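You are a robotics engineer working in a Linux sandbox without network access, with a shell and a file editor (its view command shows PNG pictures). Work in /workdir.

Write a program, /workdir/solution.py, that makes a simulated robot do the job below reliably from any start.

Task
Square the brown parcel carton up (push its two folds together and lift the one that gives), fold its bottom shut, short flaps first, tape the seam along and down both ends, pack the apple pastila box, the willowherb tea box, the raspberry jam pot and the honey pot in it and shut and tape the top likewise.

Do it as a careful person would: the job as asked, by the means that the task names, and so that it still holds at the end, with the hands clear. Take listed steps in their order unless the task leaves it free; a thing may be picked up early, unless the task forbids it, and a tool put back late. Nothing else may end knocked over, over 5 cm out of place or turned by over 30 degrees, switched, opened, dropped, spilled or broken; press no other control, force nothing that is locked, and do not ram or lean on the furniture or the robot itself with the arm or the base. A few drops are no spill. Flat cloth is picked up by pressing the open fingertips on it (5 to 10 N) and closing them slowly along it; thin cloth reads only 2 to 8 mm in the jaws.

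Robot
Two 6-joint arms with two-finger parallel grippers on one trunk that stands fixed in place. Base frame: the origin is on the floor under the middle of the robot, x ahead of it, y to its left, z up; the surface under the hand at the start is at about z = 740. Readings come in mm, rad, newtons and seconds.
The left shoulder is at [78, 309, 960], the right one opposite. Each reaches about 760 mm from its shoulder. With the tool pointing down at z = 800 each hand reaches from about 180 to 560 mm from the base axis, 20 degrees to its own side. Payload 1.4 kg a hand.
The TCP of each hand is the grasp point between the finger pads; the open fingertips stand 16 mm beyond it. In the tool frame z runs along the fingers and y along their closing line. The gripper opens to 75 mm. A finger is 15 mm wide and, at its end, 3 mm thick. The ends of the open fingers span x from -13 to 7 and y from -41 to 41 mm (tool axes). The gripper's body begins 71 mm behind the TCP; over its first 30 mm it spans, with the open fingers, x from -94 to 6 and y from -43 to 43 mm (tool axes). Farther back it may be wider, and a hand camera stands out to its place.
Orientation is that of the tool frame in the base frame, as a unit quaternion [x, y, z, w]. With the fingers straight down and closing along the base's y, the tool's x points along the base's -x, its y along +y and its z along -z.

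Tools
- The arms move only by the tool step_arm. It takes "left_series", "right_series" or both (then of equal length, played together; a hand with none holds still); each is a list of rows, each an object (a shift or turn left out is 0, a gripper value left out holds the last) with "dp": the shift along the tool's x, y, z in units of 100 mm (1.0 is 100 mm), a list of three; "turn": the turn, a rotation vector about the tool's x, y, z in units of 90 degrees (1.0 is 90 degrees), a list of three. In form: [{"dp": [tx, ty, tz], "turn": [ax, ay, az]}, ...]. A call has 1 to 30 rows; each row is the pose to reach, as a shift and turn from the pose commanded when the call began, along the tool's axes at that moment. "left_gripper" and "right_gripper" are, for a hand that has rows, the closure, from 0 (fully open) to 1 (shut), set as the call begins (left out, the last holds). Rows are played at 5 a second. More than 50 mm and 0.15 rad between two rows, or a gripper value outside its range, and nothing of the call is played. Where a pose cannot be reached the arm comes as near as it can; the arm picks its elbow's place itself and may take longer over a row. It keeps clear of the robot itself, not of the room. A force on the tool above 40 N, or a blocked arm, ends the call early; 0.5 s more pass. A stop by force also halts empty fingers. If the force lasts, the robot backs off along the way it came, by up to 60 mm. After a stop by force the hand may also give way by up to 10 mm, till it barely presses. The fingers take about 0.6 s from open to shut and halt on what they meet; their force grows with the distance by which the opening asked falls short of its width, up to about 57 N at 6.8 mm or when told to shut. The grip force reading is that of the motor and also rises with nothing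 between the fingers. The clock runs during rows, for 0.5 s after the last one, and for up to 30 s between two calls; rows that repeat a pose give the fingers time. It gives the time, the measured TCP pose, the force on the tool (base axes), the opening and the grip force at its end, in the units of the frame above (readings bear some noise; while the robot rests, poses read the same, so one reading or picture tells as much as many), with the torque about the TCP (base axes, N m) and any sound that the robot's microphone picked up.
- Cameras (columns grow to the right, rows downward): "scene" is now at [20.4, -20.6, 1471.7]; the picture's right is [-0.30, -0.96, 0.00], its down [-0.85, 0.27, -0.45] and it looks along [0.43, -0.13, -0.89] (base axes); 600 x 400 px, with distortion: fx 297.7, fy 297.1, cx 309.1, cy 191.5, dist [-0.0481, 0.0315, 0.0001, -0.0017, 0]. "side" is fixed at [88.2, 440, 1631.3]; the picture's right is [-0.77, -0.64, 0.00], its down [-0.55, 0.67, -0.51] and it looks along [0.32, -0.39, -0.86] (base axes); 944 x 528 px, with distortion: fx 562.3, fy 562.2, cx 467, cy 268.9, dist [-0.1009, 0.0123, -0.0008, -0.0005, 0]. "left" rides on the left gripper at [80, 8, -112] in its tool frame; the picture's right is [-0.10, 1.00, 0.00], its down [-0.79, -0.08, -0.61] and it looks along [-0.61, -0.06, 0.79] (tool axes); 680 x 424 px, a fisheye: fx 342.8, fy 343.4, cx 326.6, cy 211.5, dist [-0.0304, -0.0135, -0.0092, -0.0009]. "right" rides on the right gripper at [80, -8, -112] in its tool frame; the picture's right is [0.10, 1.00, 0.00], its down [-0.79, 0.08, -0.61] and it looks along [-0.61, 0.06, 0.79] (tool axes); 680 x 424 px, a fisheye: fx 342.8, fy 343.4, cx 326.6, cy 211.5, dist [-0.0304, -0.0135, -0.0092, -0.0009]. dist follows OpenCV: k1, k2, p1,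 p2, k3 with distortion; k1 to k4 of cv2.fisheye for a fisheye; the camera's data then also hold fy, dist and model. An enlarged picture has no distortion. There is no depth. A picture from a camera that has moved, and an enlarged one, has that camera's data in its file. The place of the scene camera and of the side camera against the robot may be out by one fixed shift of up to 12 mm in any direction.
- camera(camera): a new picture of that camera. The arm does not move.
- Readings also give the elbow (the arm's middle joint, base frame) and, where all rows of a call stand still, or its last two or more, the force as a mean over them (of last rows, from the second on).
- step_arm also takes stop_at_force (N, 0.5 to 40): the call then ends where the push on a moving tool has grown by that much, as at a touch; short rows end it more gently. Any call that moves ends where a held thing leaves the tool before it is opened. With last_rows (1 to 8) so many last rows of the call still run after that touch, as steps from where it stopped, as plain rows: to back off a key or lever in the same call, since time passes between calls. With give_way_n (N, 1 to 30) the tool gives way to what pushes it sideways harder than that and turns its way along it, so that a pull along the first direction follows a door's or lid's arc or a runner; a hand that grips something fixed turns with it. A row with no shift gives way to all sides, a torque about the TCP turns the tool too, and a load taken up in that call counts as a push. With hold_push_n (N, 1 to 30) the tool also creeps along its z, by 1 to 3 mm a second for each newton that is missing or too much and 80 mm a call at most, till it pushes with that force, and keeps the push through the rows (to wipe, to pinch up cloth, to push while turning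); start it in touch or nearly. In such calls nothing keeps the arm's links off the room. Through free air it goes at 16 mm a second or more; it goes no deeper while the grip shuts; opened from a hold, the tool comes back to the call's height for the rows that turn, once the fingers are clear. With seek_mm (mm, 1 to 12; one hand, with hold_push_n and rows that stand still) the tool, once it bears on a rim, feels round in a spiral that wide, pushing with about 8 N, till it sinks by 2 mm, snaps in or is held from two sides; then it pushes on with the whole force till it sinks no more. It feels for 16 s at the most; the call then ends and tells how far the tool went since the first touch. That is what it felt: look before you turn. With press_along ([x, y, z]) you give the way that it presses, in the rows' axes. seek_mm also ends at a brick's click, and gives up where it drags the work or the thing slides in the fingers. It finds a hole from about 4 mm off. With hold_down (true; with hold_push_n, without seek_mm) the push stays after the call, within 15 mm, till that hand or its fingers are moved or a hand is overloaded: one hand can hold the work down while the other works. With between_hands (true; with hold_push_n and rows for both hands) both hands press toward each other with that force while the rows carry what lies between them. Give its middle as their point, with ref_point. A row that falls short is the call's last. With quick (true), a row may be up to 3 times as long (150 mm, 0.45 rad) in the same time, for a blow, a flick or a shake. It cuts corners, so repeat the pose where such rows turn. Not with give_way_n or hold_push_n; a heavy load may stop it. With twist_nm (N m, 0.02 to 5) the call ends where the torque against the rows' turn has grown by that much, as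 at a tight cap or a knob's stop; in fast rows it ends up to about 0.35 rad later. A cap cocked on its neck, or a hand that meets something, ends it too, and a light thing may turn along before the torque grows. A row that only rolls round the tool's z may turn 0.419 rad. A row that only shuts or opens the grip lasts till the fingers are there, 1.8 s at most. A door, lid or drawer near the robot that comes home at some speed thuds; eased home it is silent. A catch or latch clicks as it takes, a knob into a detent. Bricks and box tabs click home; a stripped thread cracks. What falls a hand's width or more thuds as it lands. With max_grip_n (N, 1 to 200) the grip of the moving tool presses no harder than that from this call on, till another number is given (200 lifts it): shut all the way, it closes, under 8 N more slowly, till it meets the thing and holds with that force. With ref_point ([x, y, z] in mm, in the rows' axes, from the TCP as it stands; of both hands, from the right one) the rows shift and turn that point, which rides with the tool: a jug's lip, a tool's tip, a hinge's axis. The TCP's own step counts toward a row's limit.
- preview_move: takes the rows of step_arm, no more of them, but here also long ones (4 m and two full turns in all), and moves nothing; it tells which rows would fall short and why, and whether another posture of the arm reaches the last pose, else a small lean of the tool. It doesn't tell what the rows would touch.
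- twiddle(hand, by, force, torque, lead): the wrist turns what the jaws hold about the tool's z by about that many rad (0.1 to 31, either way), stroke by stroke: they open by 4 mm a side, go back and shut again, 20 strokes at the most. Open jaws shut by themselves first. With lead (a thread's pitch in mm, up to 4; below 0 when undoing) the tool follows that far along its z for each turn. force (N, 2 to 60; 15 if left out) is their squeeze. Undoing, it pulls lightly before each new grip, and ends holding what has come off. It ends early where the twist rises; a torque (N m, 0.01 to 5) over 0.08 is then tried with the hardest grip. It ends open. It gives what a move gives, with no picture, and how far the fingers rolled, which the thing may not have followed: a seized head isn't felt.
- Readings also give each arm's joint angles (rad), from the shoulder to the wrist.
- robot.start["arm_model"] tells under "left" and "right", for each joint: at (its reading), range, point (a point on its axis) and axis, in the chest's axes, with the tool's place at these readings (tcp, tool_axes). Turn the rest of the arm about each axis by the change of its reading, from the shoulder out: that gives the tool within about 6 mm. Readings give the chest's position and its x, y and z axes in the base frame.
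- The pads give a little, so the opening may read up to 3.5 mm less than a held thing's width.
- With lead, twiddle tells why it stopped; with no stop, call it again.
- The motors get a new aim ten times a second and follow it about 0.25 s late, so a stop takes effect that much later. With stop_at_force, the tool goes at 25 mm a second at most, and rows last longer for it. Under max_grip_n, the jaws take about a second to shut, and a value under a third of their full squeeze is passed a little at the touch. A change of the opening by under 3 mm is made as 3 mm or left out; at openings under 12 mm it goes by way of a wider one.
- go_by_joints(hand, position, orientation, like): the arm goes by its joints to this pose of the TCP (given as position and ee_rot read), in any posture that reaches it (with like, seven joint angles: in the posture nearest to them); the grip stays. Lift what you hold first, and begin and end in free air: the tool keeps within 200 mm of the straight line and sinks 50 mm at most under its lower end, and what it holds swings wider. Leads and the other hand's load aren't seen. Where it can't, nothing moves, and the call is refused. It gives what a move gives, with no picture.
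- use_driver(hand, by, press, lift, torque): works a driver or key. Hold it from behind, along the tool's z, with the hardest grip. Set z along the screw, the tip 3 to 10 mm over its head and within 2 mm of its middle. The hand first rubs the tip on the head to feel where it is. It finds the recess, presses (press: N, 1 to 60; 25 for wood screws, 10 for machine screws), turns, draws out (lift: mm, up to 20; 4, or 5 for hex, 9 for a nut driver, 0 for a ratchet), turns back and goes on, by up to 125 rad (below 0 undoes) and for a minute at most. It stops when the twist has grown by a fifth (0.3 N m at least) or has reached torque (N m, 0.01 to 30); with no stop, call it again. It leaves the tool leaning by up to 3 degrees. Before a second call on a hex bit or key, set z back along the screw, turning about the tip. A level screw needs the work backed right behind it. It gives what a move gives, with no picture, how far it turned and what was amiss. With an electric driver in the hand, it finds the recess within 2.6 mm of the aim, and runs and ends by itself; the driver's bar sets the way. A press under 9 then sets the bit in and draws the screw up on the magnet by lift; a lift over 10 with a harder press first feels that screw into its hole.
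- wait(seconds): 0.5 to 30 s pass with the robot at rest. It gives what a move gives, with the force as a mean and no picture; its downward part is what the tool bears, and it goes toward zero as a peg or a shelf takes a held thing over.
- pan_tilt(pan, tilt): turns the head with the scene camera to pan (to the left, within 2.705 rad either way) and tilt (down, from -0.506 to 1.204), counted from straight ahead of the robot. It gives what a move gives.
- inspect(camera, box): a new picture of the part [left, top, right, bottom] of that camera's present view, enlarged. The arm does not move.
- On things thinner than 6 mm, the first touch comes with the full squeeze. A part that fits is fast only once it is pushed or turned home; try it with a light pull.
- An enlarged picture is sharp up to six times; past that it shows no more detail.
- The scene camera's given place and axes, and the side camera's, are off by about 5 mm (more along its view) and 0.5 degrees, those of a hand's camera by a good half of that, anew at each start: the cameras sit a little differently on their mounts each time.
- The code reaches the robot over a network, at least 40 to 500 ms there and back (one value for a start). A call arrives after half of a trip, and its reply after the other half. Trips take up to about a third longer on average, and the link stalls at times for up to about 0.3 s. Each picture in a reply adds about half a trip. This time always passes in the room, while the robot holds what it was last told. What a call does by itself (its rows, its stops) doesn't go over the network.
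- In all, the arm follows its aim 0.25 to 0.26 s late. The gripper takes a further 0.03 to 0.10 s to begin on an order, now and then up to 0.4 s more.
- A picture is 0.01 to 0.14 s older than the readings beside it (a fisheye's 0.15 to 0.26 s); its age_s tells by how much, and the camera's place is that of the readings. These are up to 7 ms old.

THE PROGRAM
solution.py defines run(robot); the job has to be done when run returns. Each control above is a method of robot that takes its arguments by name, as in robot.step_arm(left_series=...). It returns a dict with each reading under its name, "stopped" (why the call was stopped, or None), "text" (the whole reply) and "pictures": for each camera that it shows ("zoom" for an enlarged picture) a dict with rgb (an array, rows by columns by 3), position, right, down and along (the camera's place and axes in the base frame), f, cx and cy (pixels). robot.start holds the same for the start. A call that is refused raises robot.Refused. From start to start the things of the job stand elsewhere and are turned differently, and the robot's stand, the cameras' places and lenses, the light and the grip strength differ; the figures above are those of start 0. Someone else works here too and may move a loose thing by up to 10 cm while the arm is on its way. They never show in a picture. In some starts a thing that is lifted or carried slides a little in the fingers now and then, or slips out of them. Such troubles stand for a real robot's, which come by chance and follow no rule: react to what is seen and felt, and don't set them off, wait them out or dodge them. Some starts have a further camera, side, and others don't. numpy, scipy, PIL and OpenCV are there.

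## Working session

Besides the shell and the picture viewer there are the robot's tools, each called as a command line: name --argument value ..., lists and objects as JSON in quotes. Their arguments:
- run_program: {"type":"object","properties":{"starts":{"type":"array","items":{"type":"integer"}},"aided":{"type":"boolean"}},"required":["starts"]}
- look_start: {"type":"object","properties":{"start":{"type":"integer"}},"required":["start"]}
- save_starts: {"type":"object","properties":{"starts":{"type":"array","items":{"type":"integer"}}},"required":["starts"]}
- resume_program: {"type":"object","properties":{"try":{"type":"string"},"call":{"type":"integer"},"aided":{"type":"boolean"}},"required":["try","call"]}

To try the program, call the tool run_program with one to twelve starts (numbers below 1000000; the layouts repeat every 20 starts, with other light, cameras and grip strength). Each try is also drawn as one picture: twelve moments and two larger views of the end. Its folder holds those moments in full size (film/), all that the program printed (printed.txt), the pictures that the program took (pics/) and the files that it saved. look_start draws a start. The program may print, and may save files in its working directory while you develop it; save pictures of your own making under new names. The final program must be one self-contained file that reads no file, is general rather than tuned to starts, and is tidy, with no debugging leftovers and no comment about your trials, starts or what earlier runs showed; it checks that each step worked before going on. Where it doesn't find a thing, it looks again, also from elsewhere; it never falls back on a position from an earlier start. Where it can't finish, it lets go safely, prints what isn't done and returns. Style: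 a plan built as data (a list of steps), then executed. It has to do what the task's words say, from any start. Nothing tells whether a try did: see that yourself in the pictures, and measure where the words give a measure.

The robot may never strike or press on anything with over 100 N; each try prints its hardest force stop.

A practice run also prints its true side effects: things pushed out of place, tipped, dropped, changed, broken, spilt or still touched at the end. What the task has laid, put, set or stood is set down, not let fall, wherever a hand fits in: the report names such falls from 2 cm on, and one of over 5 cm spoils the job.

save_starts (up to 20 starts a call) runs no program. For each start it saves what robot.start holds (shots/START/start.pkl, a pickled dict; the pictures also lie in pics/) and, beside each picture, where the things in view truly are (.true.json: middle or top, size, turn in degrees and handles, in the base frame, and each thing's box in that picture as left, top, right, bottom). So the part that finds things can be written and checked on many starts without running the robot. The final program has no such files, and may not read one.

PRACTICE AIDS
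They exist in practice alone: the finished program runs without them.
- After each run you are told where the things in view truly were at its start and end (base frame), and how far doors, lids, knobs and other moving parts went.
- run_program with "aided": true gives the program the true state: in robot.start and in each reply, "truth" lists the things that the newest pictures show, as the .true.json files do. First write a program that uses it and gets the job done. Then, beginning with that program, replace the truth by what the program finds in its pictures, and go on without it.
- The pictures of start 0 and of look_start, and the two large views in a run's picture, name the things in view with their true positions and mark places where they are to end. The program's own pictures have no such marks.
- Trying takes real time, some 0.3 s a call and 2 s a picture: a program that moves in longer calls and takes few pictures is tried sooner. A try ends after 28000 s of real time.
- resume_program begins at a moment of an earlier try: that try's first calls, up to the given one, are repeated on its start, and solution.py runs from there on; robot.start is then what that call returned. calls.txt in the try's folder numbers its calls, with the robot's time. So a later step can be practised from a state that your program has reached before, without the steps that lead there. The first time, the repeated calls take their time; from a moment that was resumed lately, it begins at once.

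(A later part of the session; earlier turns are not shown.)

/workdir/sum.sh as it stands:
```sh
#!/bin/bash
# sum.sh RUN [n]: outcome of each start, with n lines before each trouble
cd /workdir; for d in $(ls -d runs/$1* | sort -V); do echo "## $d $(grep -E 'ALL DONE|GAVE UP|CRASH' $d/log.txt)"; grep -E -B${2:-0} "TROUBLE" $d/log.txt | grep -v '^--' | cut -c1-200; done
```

run_program --starts '[10,11,16,17,18,19]' --aided true

```text
start 10: the program ran to its end; ended at 970 s after 488 calls; force stops 0; side effects: none; picture: runs/075_start10/film.png
truly, at the start (base frame, mm): brown parcel carton middle [439.0, -137.0, 742.0], turned -79.0 degrees; apple pastila box middle [507.0, 97.0, 765.0], turned -80.0 degrees; brown parcel carton inside top [396.0, -146.0, 813.0], turned -79.0 degrees; willowherb tea box middle [590.0, 111.0, 783.0], turned -80.0 degrees; raspberry jam pot middle [413.0, 125.0, 785.0], turned -80.0 degrees; honey pot middle [428.0, 39.0, 785.0], turned -80.0 degrees; brown parcel carton left bottom flap middle [353.0, -124.0, 748.0], turned to 0.0 degrees (shut 90.0, open 0.0); brown parcel carton front bottom flap middle [355.0, -154.0, 742.0], turned to 0.0 degrees (shut 90.0, open 0.0); brown parcel carton left wall middle [434.0, -107.0, 748.0], turned to 2.0 degrees (shut 90.0, open 0.0); brown parcel carton back bottom flap middle [382.0, -291.0, 751.0], turned to 0.0 degrees (shut 90.0, open 0.0); parcel goods board middle [500.0, 95.0, 744.0], turned -80.0 degrees; brown parcel carton right bottom flap middle [392.0, -320.0, 744.0], turned to -0.0 degrees (shut 90.0, open 0.0); brown parcel carton back wall middle [467.0, -274.0, 751.0], turned to 178.0 degrees (shut 90.0, open 0.0); brown parcel carton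 left top flap middle [514.0, -91.0, 748.0], turned to 0.0 degrees (shut 90.0, open 0.0); brown parcel carton right wall middle [473.0, -304.0, 744.0], turned to 2.0 degrees (shut 90.0, open 0.0); brown parcel carton front top flap middle [524.0, -120.0, 742.0], turned to 0.0 degrees (shut 90.0, open 0.0)
truly, at the end (base frame, mm): brown parcel carton middle [508.0, -182.0, 792.0], turned -87.0 degrees; apple pastila box middle [401.0, -143.0, 765.0], turned -86.0 degrees; brown parcel carton inside top [436.0, -186.0, 748.0], turned -87.0 degrees; willowherb tea box middle [457.0, -128.0, 782.0], turned -95.0 degrees; raspberry jam pot middle [410.0, -246.0, 784.0], turned -54.0 degrees; honey pot middle [464.0, -240.0, 784.0], turned 126.0 degrees; radio tuning knob middle [391.0, -803.0, 946.0], turned to 0.0 degrees (shut 0.0, open 270.0); red tape gun middle [423.0, -614.0, 769.0], turned 38.0 degrees; radio volume knob middle [438.0, -803.0, 946.0], turned to 0.0 degrees (shut 0.0, open 270.0); radio middle [490.0, -854.0, 986.0], turned 180.0 degrees; brown parcel carton right wall middle [441.0, -288.0, 792.0], turned to 89.9 degrees (shut 90.0, open 0.0); brown parcel carton right top flap middle [440.0, -252.0, 839.0], turned to 90.0 degrees (shut 90.0, open 0.0)
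truly, parts that move: brown parcel carton left bottom flap turns from 90 (shut) to 0 (open) degrees: 0 at the start, -1.7 to 103.1 on the way, 89.7 at the end; brown parcel carton front bottom flap turns from 90 (shut) to 0 (open) degrees: 0 at the start, -1 to 90.3 on the way, 90 at the end; brown parcel carton left wall turns from 90 (shut) to 0 (open) degrees: 2 at the start, 2 to 135 on the way, 89.9 at the end; brown parcel carton back bottom flap turns from 90 (shut) to 0 (open) degrees: 0 at the start, -3.2 to 90 on the way, 90 at the end; brown parcel carton right bottom flap turns from 90 (shut) to 0 (open) degrees: -0 at the start, -0 to 99.2 on the way, 89.7 at the end; brown parcel carton back wall turns from 90 (shut) to 0 (open) degrees: 178 at the start, 45 to 178 on the way, 90.1 at the end; brown parcel carton left top flap turns from 90 (shut) to 0 (open) degrees: 0 at the start, 0 to 104.6 on the way, 90 at the end; brown parcel carton right wall turns from 90 (shut) to 0 (open) degrees: 2 at the start, 2 to 135 on the way, 89.9 at the end

start 11: the program ran to its end; ended at 1132 s after 526 calls; force stops 0; side effects: none; picture: runs/075_start11/film.png
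truly, at the start (base frame, mm): brown parcel carton middle [467.0, -142.0, 742.0], turned -90.0 degrees; apple pastila box middle [506.0, 104.0, 765.0], turned -118.0 degrees; brown parcel carton inside top [423.0, -142.0, 813.0], turned -90.0 degrees; willowherb tea box middle [580.0, 65.0, 783.0], turned -118.0 degrees; raspberry jam pot middle [449.0, 184.0, 785.0], turned -118.0 degrees; honey pot middle [408.0, 107.0, 785.0], turned -118.0 degrees; brown parcel carton back bottom flap middle [381.0, -282.0, 751.0], turned to 0.0 degrees (shut 90.0, open 0.0); brown parcel carton front bottom flap middle [381.0, -142.0, 742.0], turned to 0.0 degrees (shut 90.0, open 0.0); brown parcel carton left bottom flap middle [385.0, -112.0, 748.0], turned to 0.0 degrees (shut 90.0, open 0.0); brown parcel carton back wall middle [467.0, -281.0, 751.0], turned to 178.0 degrees (shut 90.0, open 0.0); brown parcel carton left wall middle [467.0, -111.0, 748.0], turned to 2.0 degrees (shut 90.0, open 0.0); brown parcel carton back top flap middle [554.0, -281.0, 751.0], turned to 0.0 degrees (shut 90.0, open 0.0); brown parcel carton left top flap middle [550.0, -111.0, 748.0], turned to 0.0 degrees (shut 90.0, open 0.0); brown parcel carton front top flap middle [554.0, -141.0, 742.0], turned to 0.0 degrees (shut 90.0, open 0.0); parcel goods board middle [499.0, 108.0, 744.0], turned -118.0 degrees
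truly, at the end (base frame, mm): brown parcel carton middle [509.0, -179.0, 792.0], turned -89.0 degrees; apple pastila box middle [406.0, -136.0, 765.0], turned -89.0 degrees; brown parcel carton inside top [438.0, -180.0, 748.0], turned -89.0 degrees; willowherb tea box middle [463.0, -124.0, 782.0], turned -92.0 degrees; raspberry jam pot middle [405.0, -242.0, 784.0], turned -100.0 degrees; honey pot middle [468.0, -237.0, 784.0], turned 79.0 degrees; radio tuning knob middle [391.0, -803.0, 946.0], turned to 0.0 degrees (shut 0.0, open 270.0); red tape gun middle [423.0, -615.0, 769.0], turned 39.0 degrees; radio middle [490.0, -854.0, 986.0], turned 180.0 degrees; brown parcel carton right wall middle [439.0, -282.0, 792.0], turned to 89.7 degrees (shut 90.0, open 0.0); brown parcel carton right top flap middle [439.0, -246.0, 839.0], turned to 90.0 degrees (shut 90.0, open 0.0)
truly, parts that move: brown parcel carton back bottom flap turns from 90 (shut) to 0 (open) degrees: 0 at the start, -3.6 to 90.3 on the way, 90 at the end; brown parcel carton front bottom flap turns from 90 (shut) to 0 (open) degrees: 0 at the start, -1.1 to 90.3 on the way, 90 at the end; brown parcel carton left bottom flap turns from 90 (shut) to 0 (open) degrees: 0 at the start, -1.2 to 106.4 on the way, 89.7 at the end; brown parcel carton back wall turns from 90 (shut) to 0 (open) degrees: 178 at the start, 45 to 178 on the way, 90.3 at the end; brown parcel carton left wall turns from 90 (shut) to 0 (open) degrees: 2 at the start, 2 to 135 on the way, 89.7 at the end; brown parcel carton back top flap turns from 90 (shut) to 0 (open) degrees: 0 at the start, -1.4 to 90.3 on the way, 90.3 at the end; brown parcel carton left top flap turns from 90 (shut) to 0 (open) degrees: 0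 at the start, 0 to 104.8 on the way, 90 at the end; brown parcel carton front top flap turns from 90 (shut) to 0 (open) degrees: 0 at the start, -2.1 to 90.4 on the way, 90.3 at the end

start 16: the program ran to its end; ended at 1052 s after 477 calls; force stops 0; side effects: none; picture: runs/075_start16/film.png
truly, at the start (base frame, mm): brown parcel carton middle [418.0, -167.0, 742.0], turned -98.0 degrees; apple pastila box middle [489.0, 128.0, 765.0], turned -94.0 degrees; brown parcel carton inside top [374.0, -162.0, 813.0], turned -98.0 degrees; willowherb tea box middle [573.0, 122.0, 783.0], turned -94.0 degrees; raspberry jam pot middle [404.0, 178.0, 785.0], turned -94.0 degrees; honey pot middle [398.0, 90.0, 785.0], turned -94.0 degrees; brown parcel carton back bottom flap middle [314.0, -295.0, 751.0], turned to 0.0 degrees (shut 90.0, open 0.0); brown parcel carton back wall middle [400.0, -306.0, 751.0], turned to 178.0 degrees (shut 90.0, open 0.0); brown parcel carton front bottom flap middle [332.0, -156.0, 742.0], turned to 0.0 degrees (shut 90.0, open 0.0); brown parcel carton left bottom flap middle [340.0, -127.0, 748.0], turned to 0.0 degrees (shut 90.0, open 0.0); brown parcel carton left wall middle [422.0, -138.0, 748.0], turned to 2.0 degrees (shut 90.0, open 0.0); brown parcel carton back top flap middle [485.0, -317.0, 751.0], turned to 0.0 degrees (shut 90.0, open 0.0); brown parcel carton front top flap middle [503.0, -179.0, 742.0], turned to 0.0 degrees (shut 90.0, open 0.0); brown parcel carton left top flap middle [504.0, -148.0, 748.0], turned to 0.0 degrees (shut 90.0, open 0.0); brown parcel carton right top flap middle [477.0, -347.0, 744.0], turned to -0.0 degrees (shut 90.0, open 0.0); red tape gun middle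 [492.0, -549.0, 769.0], turned -25.0 degrees
truly, at the end (base frame, mm): brown parcel carton middle [512.0, -188.0, 792.0], turned -93.0 degrees; apple pastila box middle [410.0, -138.0, 765.0], turned -93.0 degrees; brown parcel carton inside top [441.0, -184.0, 748.0], turned -93.0 degrees; willowherb tea box middle [471.0, -127.0, 782.0], turned -95.0 degrees; raspberry jam pot middle [401.0, -237.0, 784.0], turned -81.0 degrees; honey pot middle [469.0, -240.0, 784.0], turned 98.0 degrees; radio tuning knob middle [391.0, -803.0, 946.0], turned to 0.0 degrees (shut 0.0, open 270.0); radio volume knob middle [438.0, -803.0, 946.0], turned to 0.0 degrees (shut 0.0, open 270.0); red tape gun middle [448.0, -620.0, 769.0], turned 35.0 degrees; radio middle [490.0, -854.0, 986.0], turned 180.0 degrees; brown parcel carton right wall middle [435.0, -286.0, 792.0], turned to 89.9 degrees (shut 90.0, open 0.0); brown parcel carton right top flap middle [437.0, -250.0, 839.0], turned to 90.0 degrees (shut 90.0, open 0.0)
truly, parts that move: brown parcel carton back bottom flap turns from 90 (shut) to 0 (open) degrees: 0 at the start, -4.5 to 90.3 on the way, 90 at the end; brown parcel carton back wall turns from 90 (shut) to 0 (open) degrees: 178 at the start, 45 to 178 on the way, 90.1 at the end; brown parcel carton front bottom flap turns from 90 (shut) to 0 (open) degrees: 0 at the start, -0.1 to 90.3 on the way, 90 at the end; brown parcel carton left bottom flap turns from 90 (shut) to 0 (open) degrees: 0 at the start, -1.6 to 106.4 on the way, 89.7 at the end; brown parcel carton left wall turns from 90 (shut) to 0 (open) degrees: 2 at the start, 2 to 135 on the way, 89.9 at the end; brown parcel carton back top flap turns from 90 (shut) to 0 (open) degrees: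 0 at the start, -1.4 to 90.3 on the way, 90.3 at the end; brown parcel carton front top flap turns from 90 (shut) to 0 (open) degrees: 0 at the start, -3.3 to 90.4 on the way, 90.3 at the end; brown parcel carton left top flap turns from 90 (shut) to 0 (open) degrees: 0 at the start, -0.1 to 106.2 on the way, 90 at the end

start 17: the program ran to its end; ended at 1004 s after 496 calls; force stops 0; side effects: none; picture: runs/075_start17/film.png
truly, at the start (base frame, mm): brown parcel carton middle [422.0, -179.0, 742.0], turned -71.0 degrees; apple pastila box middle [528.0, 114.0, 765.0], turned -119.0 degrees; brown parcel carton inside top [380.0, -194.0, 813.0], turned -71.0 degrees; willowherb tea box middle [602.0, 74.0, 783.0], turned -119.0 degrees; raspberry jam pot middle [472.0, 195.0, 785.0], turned -119.0 degrees; honey pot middle [430.0, 118.0, 785.0], turned -119.0 degrees; brown parcel carton left bottom flap middle [334.0, -178.0, 748.0], turned to 0.0 degrees (shut 90.0, open 0.0); brown parcel carton front bottom flap middle [341.0, -208.0, 742.0], turned to 0.0 degrees (shut 90.0, open 0.0); brown parcel carton left wall middle [412.0, -151.0, 748.0], turned to 2.0 degrees (shut 90.0, open 0.0); brown parcel carton back bottom flap middle [387.0, -340.0, 751.0], turned to 0.0 degrees (shut 90.0, open 0.0); brown parcel carton back wall middle [468.0, -311.0, 751.0], turned to 178.0 degrees (shut 90.0, open 0.0); brown parcel carton left top flap middle [490.0, -124.0, 748.0], turned to 0.0 degrees (shut 90.0, open 0.0); brown parcel carton front top flap middle [504.0, -151.0, 742.0], turned to 0.0 degrees (shut 90.0, open 0.0); brown parcel carton back top flap middle [550.0, -283.0, 751.0], turned to 0.0 degrees (shut 90.0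, open 0.0); red tape gun middle [452.0, -572.0, 769.0], turned -2.0 degrees; parcel goods board middle [521.0, 118.0, 744.0], turned -119.0 degrees
truly, at the end (base frame, mm): brown parcel carton middle [507.0, -183.0, 792.0], turned -89.0 degrees; apple pastila box middle [402.0, -141.0, 765.0], turned -89.0 degrees; brown parcel carton inside top [435.0, -185.0, 748.0], turned -89.0 degrees; willowherb tea box middle [462.0, -129.0, 782.0], turned -88.0 degrees; raspberry jam pot middle [406.0, -244.0, 784.0], turned -99.0 degrees; honey pot middle [465.0, -238.0, 784.0], turned 80.0 degrees; radio tuning knob middle [391.0, -803.0, 946.0], turned to 0.0 degrees (shut 0.0, open 270.0); red tape gun middle [422.0, -616.0, 769.0], turned 38.0 degrees; radio volume knob middle [438.0, -803.0, 946.0], turned to 0.0 degrees (shut 0.0, open 270.0); radio middle [490.0, -854.0, 986.0], turned 180.0 degrees; brown parcel carton right wall middle [437.0, -287.0, 792.0], turned to 89.7 degrees (shut 90.0, open 0.0); brown parcel carton right top flap middle [436.0, -251.0, 839.0], turned to 90.0 degrees (shut 90.0, open 0.0)
truly, parts that move: brown parcel carton left bottom flap turns from 90 (shut) to 0 (open) degrees: 0 at the start, -0.7 to 101.2 on the way, 89.7 at the end; brown parcel carton front bottom flap turns from 90 (shut) to 0 (open) degrees: 0 at the start, -0.1 to 90.3 on the way, 90 at the end; brown parcel carton left wall turns from 90 (shut) to 0 (open) degrees: 2 at the start, 2 to 135 on the way, 89.7 at the end; brown parcel carton back bottom flap turns from 90 (shut) to 0 (open) degrees: 0 at the start, -4.2 to 90.3 on the way, 90 at the end; brown parcel carton back wall turns from 90 (shut) to 0 (open) degrees: 178 at the start, 45 to 178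 on the way, 90.3 at the end; brown parcel carton left top flap turns from 90 (shut) to 0 (open) degrees: 0 at the start, 0 to 104.7 on the way, 90 at the end; brown parcel carton front top flap turns from 90 (shut) to 0 (open) degrees: 0 at the start, -3.1 to 90.4 on the way, 90.3 at the end; brown parcel carton back top flap turns from 90 (shut) to 0 (open) degrees: 0 at the start, -1.4 to 90.3 on the way, 90.3 at the end

start 18: the program ran to its end; ended at 253 s after 122 calls; force stops 0; side effects: none; picture: runs/075_start18/film.png
truly, at the start (base frame, mm): brown parcel carton middle [459.0, -155.0, 742.0], turned -79.0 degrees; apple pastila box middle [487.0, 107.0, 765.0], turned -91.0 degrees; brown parcel carton inside top [415.0, -163.0, 813.0], turned -79.0 degrees; willowherb tea box middle [571.0, 105.0, 783.0], turned -91.0 degrees; raspberry jam pot middle [400.0, 152.0, 785.0], turned -91.0 degrees; honey pot middle [398.0, 64.0, 785.0], turned -91.0 degrees; brown parcel carton left bottom flap middle [372.0, -141.0, 748.0], turned to 0.0 degrees (shut 90.0, open 0.0); brown parcel carton front bottom flap middle [374.0, -171.0, 742.0], turned to 0.0 degrees (shut 90.0, open 0.0); brown parcel carton left wall middle [453.0, -125.0, 748.0], turned to 2.0 degrees (shut 90.0, open 0.0); parcel goods board middle [479.0, 107.0, 744.0], turned -91.0 degrees; brown parcel carton back bottom flap middle [401.0, -309.0, 751.0], turned to 0.0 degrees (shut 90.0, open 0.0); brown parcel carton right bottom flap middle [410.0, -337.0, 744.0], turned to -0.0 degrees (shut 90.0, open 0.0); brown parcel carton back wall middle [485.0, -292.0, 751.0], turned to 178.0 degrees (shut 90.0, open 0.0); brown parcel carton left top flap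 middle [534.0, -109.0, 748.0], turned to 0.0 degrees (shut 90.0, open 0.0); brown parcel carton front top flap middle [543.0, -138.0, 742.0], turned to 0.0 degrees (shut 90.0, open 0.0); brown parcel carton right wall middle [491.0, -322.0, 744.0], turned to 2.0 degrees (shut 90.0, open 0.0)
truly, at the end (base frame, mm): brown parcel carton middle [459.0, -155.0, 742.0], turned -79.0 degrees; apple pastila box middle [487.0, 107.0, 765.0], turned -91.0 degrees; brown parcel carton inside top [415.0, -163.0, 813.0], turned -79.0 degrees; willowherb tea box middle [571.0, 105.0, 783.0], turned -91.0 degrees; raspberry jam pot middle [400.0, 152.0, 785.0], turned -91.0 degrees; honey pot middle [398.0, 64.0, 785.0], turned -91.0 degrees; radio tuning knob middle [392.0, -802.0, 946.0], turned to 0.0 degrees (shut 0.0, open 270.0); radio volume knob middle [438.0, -802.0, 946.0], turned to 0.0 degrees (shut 0.0, open 270.0); red tape gun middle [478.0, -558.0, 769.0], turned 7.0 degrees; brown parcel carton right bottom flap middle [410.0, -337.0, 744.0], turned to -0.0 degrees (shut 90.0, open 0.0); brown parcel carton back bottom flap middle [401.0, -309.0, 751.0], turned to 0.0 degrees (shut 90.0, open 0.0); brown parcel carton right wall middle [491.0, -322.0, 744.0], turned to 2.0 degrees (shut 90.0, open 0.0); radio middle [490.0, -854.0, 986.0], turned -180.0 degrees; brown parcel carton back wall middle [485.0, -292.0, 751.0], turned to 178.0 degrees (shut 90.0, open 0.0)
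truly, parts that move: brown parcel carton left bottom flap turns from 90 (shut) to 0 (open) degrees: 0 at the start, 0 to 0 on the way, 0 at the end; brown parcel carton front bottom flap turns from 90 (shut) to 0 (open) degrees: 0 at the start, 0 to 0 on the way, 0 at the end; brown parcel carton left wall turns from 90 (shut) to 0 (open) degrees: 2 at the start, 2 to 2 on the way, 2 at the end; brown parcel carton back bottom flap turns from 90 (shut) to 0 (open) degrees: 0 at the start, 0 to 0 on the way, 0 at the end; brown parcel carton right bottom flap turns from 90 (shut) to 0 (open) degrees: -0 at the start, -0 to -0 on the way, -0 at the end; brown parcel carton back wall turns from 90 (shut) to 0 (open) degrees: 178 at the start, 178 to 178 on the way, 178 at the end; brown parcel carton left top flap turns from 90 (shut) to 0 (open) degrees: 0 at the start, 0 to 0 on the way, 0 at the end; brown parcel carton front top flap turns from 90 (shut) to 0 (open) degrees: 0 at the start, 0 to 0 on the way, 0 at the end

start 19: the program ran to its end; ended at 979 s after 490 calls; force stops 0; side effects: none; picture: runs/075_start19/film.png
truly, at the start (base frame, mm): brown parcel carton middle [420.0, -174.0, 742.0], turned -100.0 degrees; apple pastila box middle [506.0, 99.0, 765.0], turned -68.0 degrees; brown parcel carton inside top [376.0, -166.0, 813.0], turned -100.0 degrees; willowherb tea box middle [583.0, 131.0, 783.0], turned -68.0 degrees; raspberry jam pot middle [408.0, 106.0, 785.0], turned -68.0 degrees; honey pot middle [441.0, 25.0, 785.0], turned -68.0 degrees; brown parcel carton left bottom flap middle [344.0, -130.0, 748.0], turned to 0.0 degrees (shut 90.0, open 0.0); brown parcel carton front bottom flap middle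 [335.0, -159.0, 742.0], turned to 0.0 degrees (shut 90.0, open 0.0); brown parcel carton left wall middle [425.0, -145.0, 748.0], turned to 2.0 degrees (shut 90.0, open 0.0); brown parcel carton back bottom flap middle [310.0, -297.0, 751.0], turned to 0.0 degrees (shut 90.0, open 0.0); brown parcel carton right bottom flap middle [309.0, -327.0, 744.0], turned to -0.0 degrees (shut 90.0, open 0.0); brown parcel carton back wall middle [395.0, -312.0, 751.0], turned to 178.0 degrees (shut 90.0, open 0.0); brown parcel carton left top flap middle [506.0, -159.0, 748.0], turned to 0.0 degrees (shut 90.0, open 0.0); brown parcel carton right wall middle [390.0, -342.0, 744.0], turned to 2.0 degrees (shut 90.0, open 0.0); brown parcel carton front top flap middle [505.0, -189.0, 742.0], turned to 0.0 degrees (shut 90.0, open 0.0); brown parcel carton back top flap middle [480.0, -327.0, 751.0], turned to 0.0 degrees (shut 90.0, open 0.0)
truly, at the end (base frame, mm): brown parcel carton middle [510.0, -184.0, 792.0], turned -91.0 degrees; apple pastila box middle [403.0, -139.0, 765.0], turned -90.0 degrees; brown parcel carton inside top [438.0, -183.0, 748.0], turned -91.0 degrees; willowherb tea box middle [471.0, -123.0, 782.0], turned -94.0 degrees; raspberry jam pot middle [406.0, -239.0, 784.0], turned -52.0 degrees; honey pot middle [468.0, -246.0, 784.0], turned 132.0 degrees; radio tuning knob middle [392.0, -802.0, 946.0], turned to 0.0 degrees (shut 0.0, open 270.0); red tape gun middle [420.0, -620.0, 769.0], turned 38.0 degrees; radio volume knob middle [438.0, -802.0, 946.0], turned to 0.0 degrees (shut 0.0, open 270.0); radio middle [490.0, -854.0, 986.0], turned -180.0 degrees; brown parcel carton right wall middle [437.0, -285.0, 792.0], turned to 89.9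 degrees (shut 90.0, open 0.0); brown parcel carton right top flap middle [437.0, -250.0, 839.0], turned to 90.0 degrees (shut 90.0, open 0.0)
truly, parts that move: brown parcel carton left bottom flap turns from 90 (shut) to 0 (open) degrees: 0 at the start, -1.2 to 104.2 on the way, 89.7 at the end; brown parcel carton front bottom flap turns from 90 (shut) to 0 (open) degrees: 0 at the start, -0.1 to 90.3 on the way, 90 at the end; brown parcel carton left wall turns from 90 (shut) to 0 (open) degrees: 2 at the start, 2 to 135 on the way, 89.9 at the end; brown parcel carton back bottom flap turns from 90 (shut) to 0 (open) degrees: 0 at the start, -6.1 to 90.3 on the way, 90 at the end; brown parcel carton right bottom flap turns from 90 (shut) to 0 (open) degrees: -0 at the start, -0 to 101 on the way, 89.7 at the end; brown parcel carton back wall turns from 90 (shut) to 0 (open) degrees: 178 at the start, 45 to 178 on the way, 90.1 at the end; brown parcel carton left top flap turns from 90 (shut) to 0 (open) degrees: 0 at the start, -0.5 to 105.1 on the way, 90 at the end; brown parcel carton right wall turns from 90 (shut) to 0 (open) degrees: 2 at the start, 2 to 135 on the way, 89.9 at the end
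```

```bash
cd /workdir && ./sum.sh 075 3 | cut -c1-190; grep -c "out of reach" runs/075*/log.txt
```

```text
## runs/075_start10 GAVE UP
=== 43 @386 tape_left_end t=783 cpu=15
[387] . see carton NONE 0.2/0.96 0.4/0.85
[388] . see carton NONE 0.2/1.00 0.9/0.36
TROUBLE shut and tape the top: the carton is not seen as it should be
=== 43 @428 tape_left_end t=861 cpu=17 retry
[429] . see carton NONE 0.2/1.00 0.4/0.85
[430] . see carton NONE 0.2/1.00 1.0/0.14
TROUBLE shut and tape the top: the carton is not seen as it should be
=== 43 @471 tape_left_end t=940 cpu=20 retry
[472] . see carton NONE 0.2/1.00 0.4/0.78
[473] . see carton NONE 0.2/1.00 1.0/0.10
TROUBLE shut and tape the top: the carton is not seen as it should be
## runs/075_start11 GAVE UP
[271] pack_good:1427 L(317,-69,906) e(-1,0,2) F(1,-1,0) o45 | c(383,-84,792) y21 t90
[272] pack_good:1428 L(326,-60,835) e(0,-2,1) F(-1,1,0) o45 | c(383,-84,792) y21 t90
[273] pack_good:1429 L(324,-54,809) e(-2,5,22) F(-1,0,9) o45 | c(383,-84,792) y21 t90
TROUBLE pack the willowherb tea box: the left hand is held up
[420] tape_seam:1335 R(458,-306,1054) e(-3,0,1) F(-1,0,-6) o22 | c(509,-179,792) y1 t90
[421] press_roller:1308 R(459,-302,1046) e(-1,1,-1) F(-1,-1,2) o22 | c(509,-179,792) y1 t90
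[422] tape_seam:1337 R(456,-260,1046) e(-3,-4,0) F(0,-1,0) o22 | c(509,-179,792) y1 t90
TROUBLE shut and tape the top: the tape does not unroll
=== 43 @467 tape_left_end t=1011 cpu=18 retry
[468] . see carton NONE 0.2/1.00 0.4/0.72
[469] . see carton NONE 0.2/1.00 1.0/0.42
TROUBLE shut and tape the top: the carton is not seen as it should be
=== 43 @509 tape_left_end t=1097 cpu=21 retry
[510] . see carton NONE 0.2/0.96 0.4/0.72
[511] . see carton NONE 0.2/1.00 1.0/0.42
TROUBLE shut and tape the top: the carton is not seen as it should be
## runs/075_start16 GAVE UP
=== 43 @383 tape_left_end t=862 cpu=14
[384] . see carton NONE 0.2/1.00 0.3/0.55
[385] . see carton NONE 0.2/0.96 1.0/0.15
TROUBLE shut and tape the top: the carton is not seen as it should be
=== 43 @423 tape_left_end t=944 cpu=17 retry
[424] . see carton NONE 0.2/1.00 0.3/0.57
[425] . see carton NONE 0.2/0.93 1.0/0.13
TROUBLE shut and tape the top: the carton is not seen as it should be
[455] tape_seam:1331 R(455,-352,974) e(-1,0,-10) F(-1,0,-2) o22 | c(510,-184,792) y-1 t90
[456] tape_seam:1331 R(455,-352,979) e(-1,0,-4) F(1,0,-4) o22 | c(510,-184,792) y-1 t90
[457] press_roller:1308 R(456,-312,984) e(0,21,1) F(2,-1,-6) o22 | c(510,-184,792) y-1 t90
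TROUBLE shut and tape the top: the tape gun's roller is off its way
## runs/075_start17 GAVE UP
=== 43 @394 tape_left_end t=811 cpu=15
[395] . see carton NONE 0.2/0.96 0.3/0.51
[396] . see carton NONE 0.2/1.00 0.9/0.42
TROUBLE shut and tape the top: the carton is not seen as it should be
=== 43 @437 tape_left_end t=892 cpu=17 retry
[438] . see carton NONE 0.2/0.97 0.3/0.51
[439] . see carton NONE 0.2/0.96 0.9/0.41
TROUBLE shut and tape the top: the carton is not seen as it should be
=== 43 @479 tape_left_end t=972 cpu=20 retry
[480] . see carton NONE 0.2/1.00 0.3/0.51
[481] . see carton NONE 0.2/1.00 1.0/0.41
TROUBLE shut and tape the top: the carton is not seen as it should be
## runs/075_start18 GAVE UP
[36] look_around:927 R(355,-426,954) e(-1,0,0) F(1,0,0) o75 | c(459,-155,742) y11 t0
[38] park:867 R(190,-572,975) e(-1,1,1) F(-2,2,-1) o75 | c(459,-155,742) y11 t0
[39] . see carton (458,-148,12) err(-1,7,1) k2 f(0,0,0,0) 1.0/1.00
TROUBLE look round: the pictures of the flat carton do not agree
[76] look_around:927 R(355,-426,954) e(-1,0,0) F(1,-1,-1) o75 | c(459,-155,742) y11 t0
[78] park:867 R(191,-572,974) e(0,1,0) F(-2,2,-2) o75 | c(459,-155,742) y11 t0
[79] . see carton (458,-148,12) err(-1,7,1) k2 f(0,0,0,0) 1.0/1.00
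TROUBLE look round: the pictures of the flat carton do not agree
[116] look_around:927 R(355,-426,953) e(-1,1,-1) F(1,-1,0) o75 | c(459,-155,742) y11 t0
[118] park:867 R(191,-572,975) e(0,1,1) F(-1,2,-2) o75 | c(459,-155,742) y11 t0
[119] . see carton (458,-148,12) err(-1,7,1) k2 f(0,0,1,0) 1.0/1.00
TROUBLE look round: the pictures of the flat carton do not agree
## runs/075_start19 GAVE UP
[393] tape_seam:1342 R(463,-125,1059) e(3,-2,1) F(0,-2,-5) o22 | c(510,-184,792) y-1 t90
=== 43 @393 tape_left_end t=799 cpu=15
[394] . see carton (431,111,23) err(-7,295,24) k89 f(90,90,90,90) 0.2/0.97 0.4/0.67
TROUBLE shut and tape the top: the carton has left its place
[434] tape_seam:1342 R(464,-124,1062) e(3,-1,3) F(0,1,-6) o22 | c(510,-184,792) y-1 t90
=== 43 @434 tape_left_end t=875 cpu=17 retry
[435] . see carton (431,111,23) err(-7,295,24) k89 f(90,90,90,90) 0.2/1.00 0.4/0.67
TROUBLE shut and tape the top: the carton has left its place
[474] tape_seam:1342 R(459,-123,1060) e(-1,0,2) F(0,-1,-6) o22 | c(510,-184,792) y-1 t90
=== 43 @474 tape_left_end t=950 cpu=20 retry
[475] . see carton (431,111,23) err(-7,295,24) k89 f(90,90,90,90) 0.2/0.96 0.4/0.67
TROUBLE shut and tape the top: the carton has left its place
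runs/075_start10/log.txt:0
runs/075_start11/log.txt:1
runs/075_start16/log.txt:1
runs/075_start17/log.txt:0
runs/075_start18/log.txt:0
runs/075_start19/log.txt:0
```

```bash
cd /workdir && wc -l src/*.py && cat mk.sh sum.sh
```

```text
  355 src/a_arms.py
  181 src/b_things.py
  262 src/c_see.py
  778 src/d_job.py
   93 src/z_dev.py
 1669 total
#!/bin/bash
# mk.sh eyes(truth|see) stop [run step] ; extra patch file in $EXTRA
cd /workdir; cat src/a_arms.py src/b_things.py src/c_$1.py src/d_job.py src/z_dev.py $EXTRA > solution.py
if [ -n "$3" ]; then echo "RESUME=('$3',$4)" >> solution.py; grep -h -m1 "=== $4 " runs/$3*/log.txt; ls -d runs/$3*; else echo "RESUME=None" >> solution.py; fi
echo "STOP=${2:-99}" >> solution.py; python3 -m py_compile solution.py
#!/bin/bash
# sum.sh RUN [n]: outcome of each start, with n lines before each trouble
cd /workdir; for d in $(ls -d runs/$1* | sort -V); do echo "## $d $(grep -E 'ALL DONE|GAVE UP|CRASH' $d/log.txt)"; grep -E -B${2:-0} "TROUBLE" $d/log.txt | grep -v '^--' | cut -c1-200; done
```

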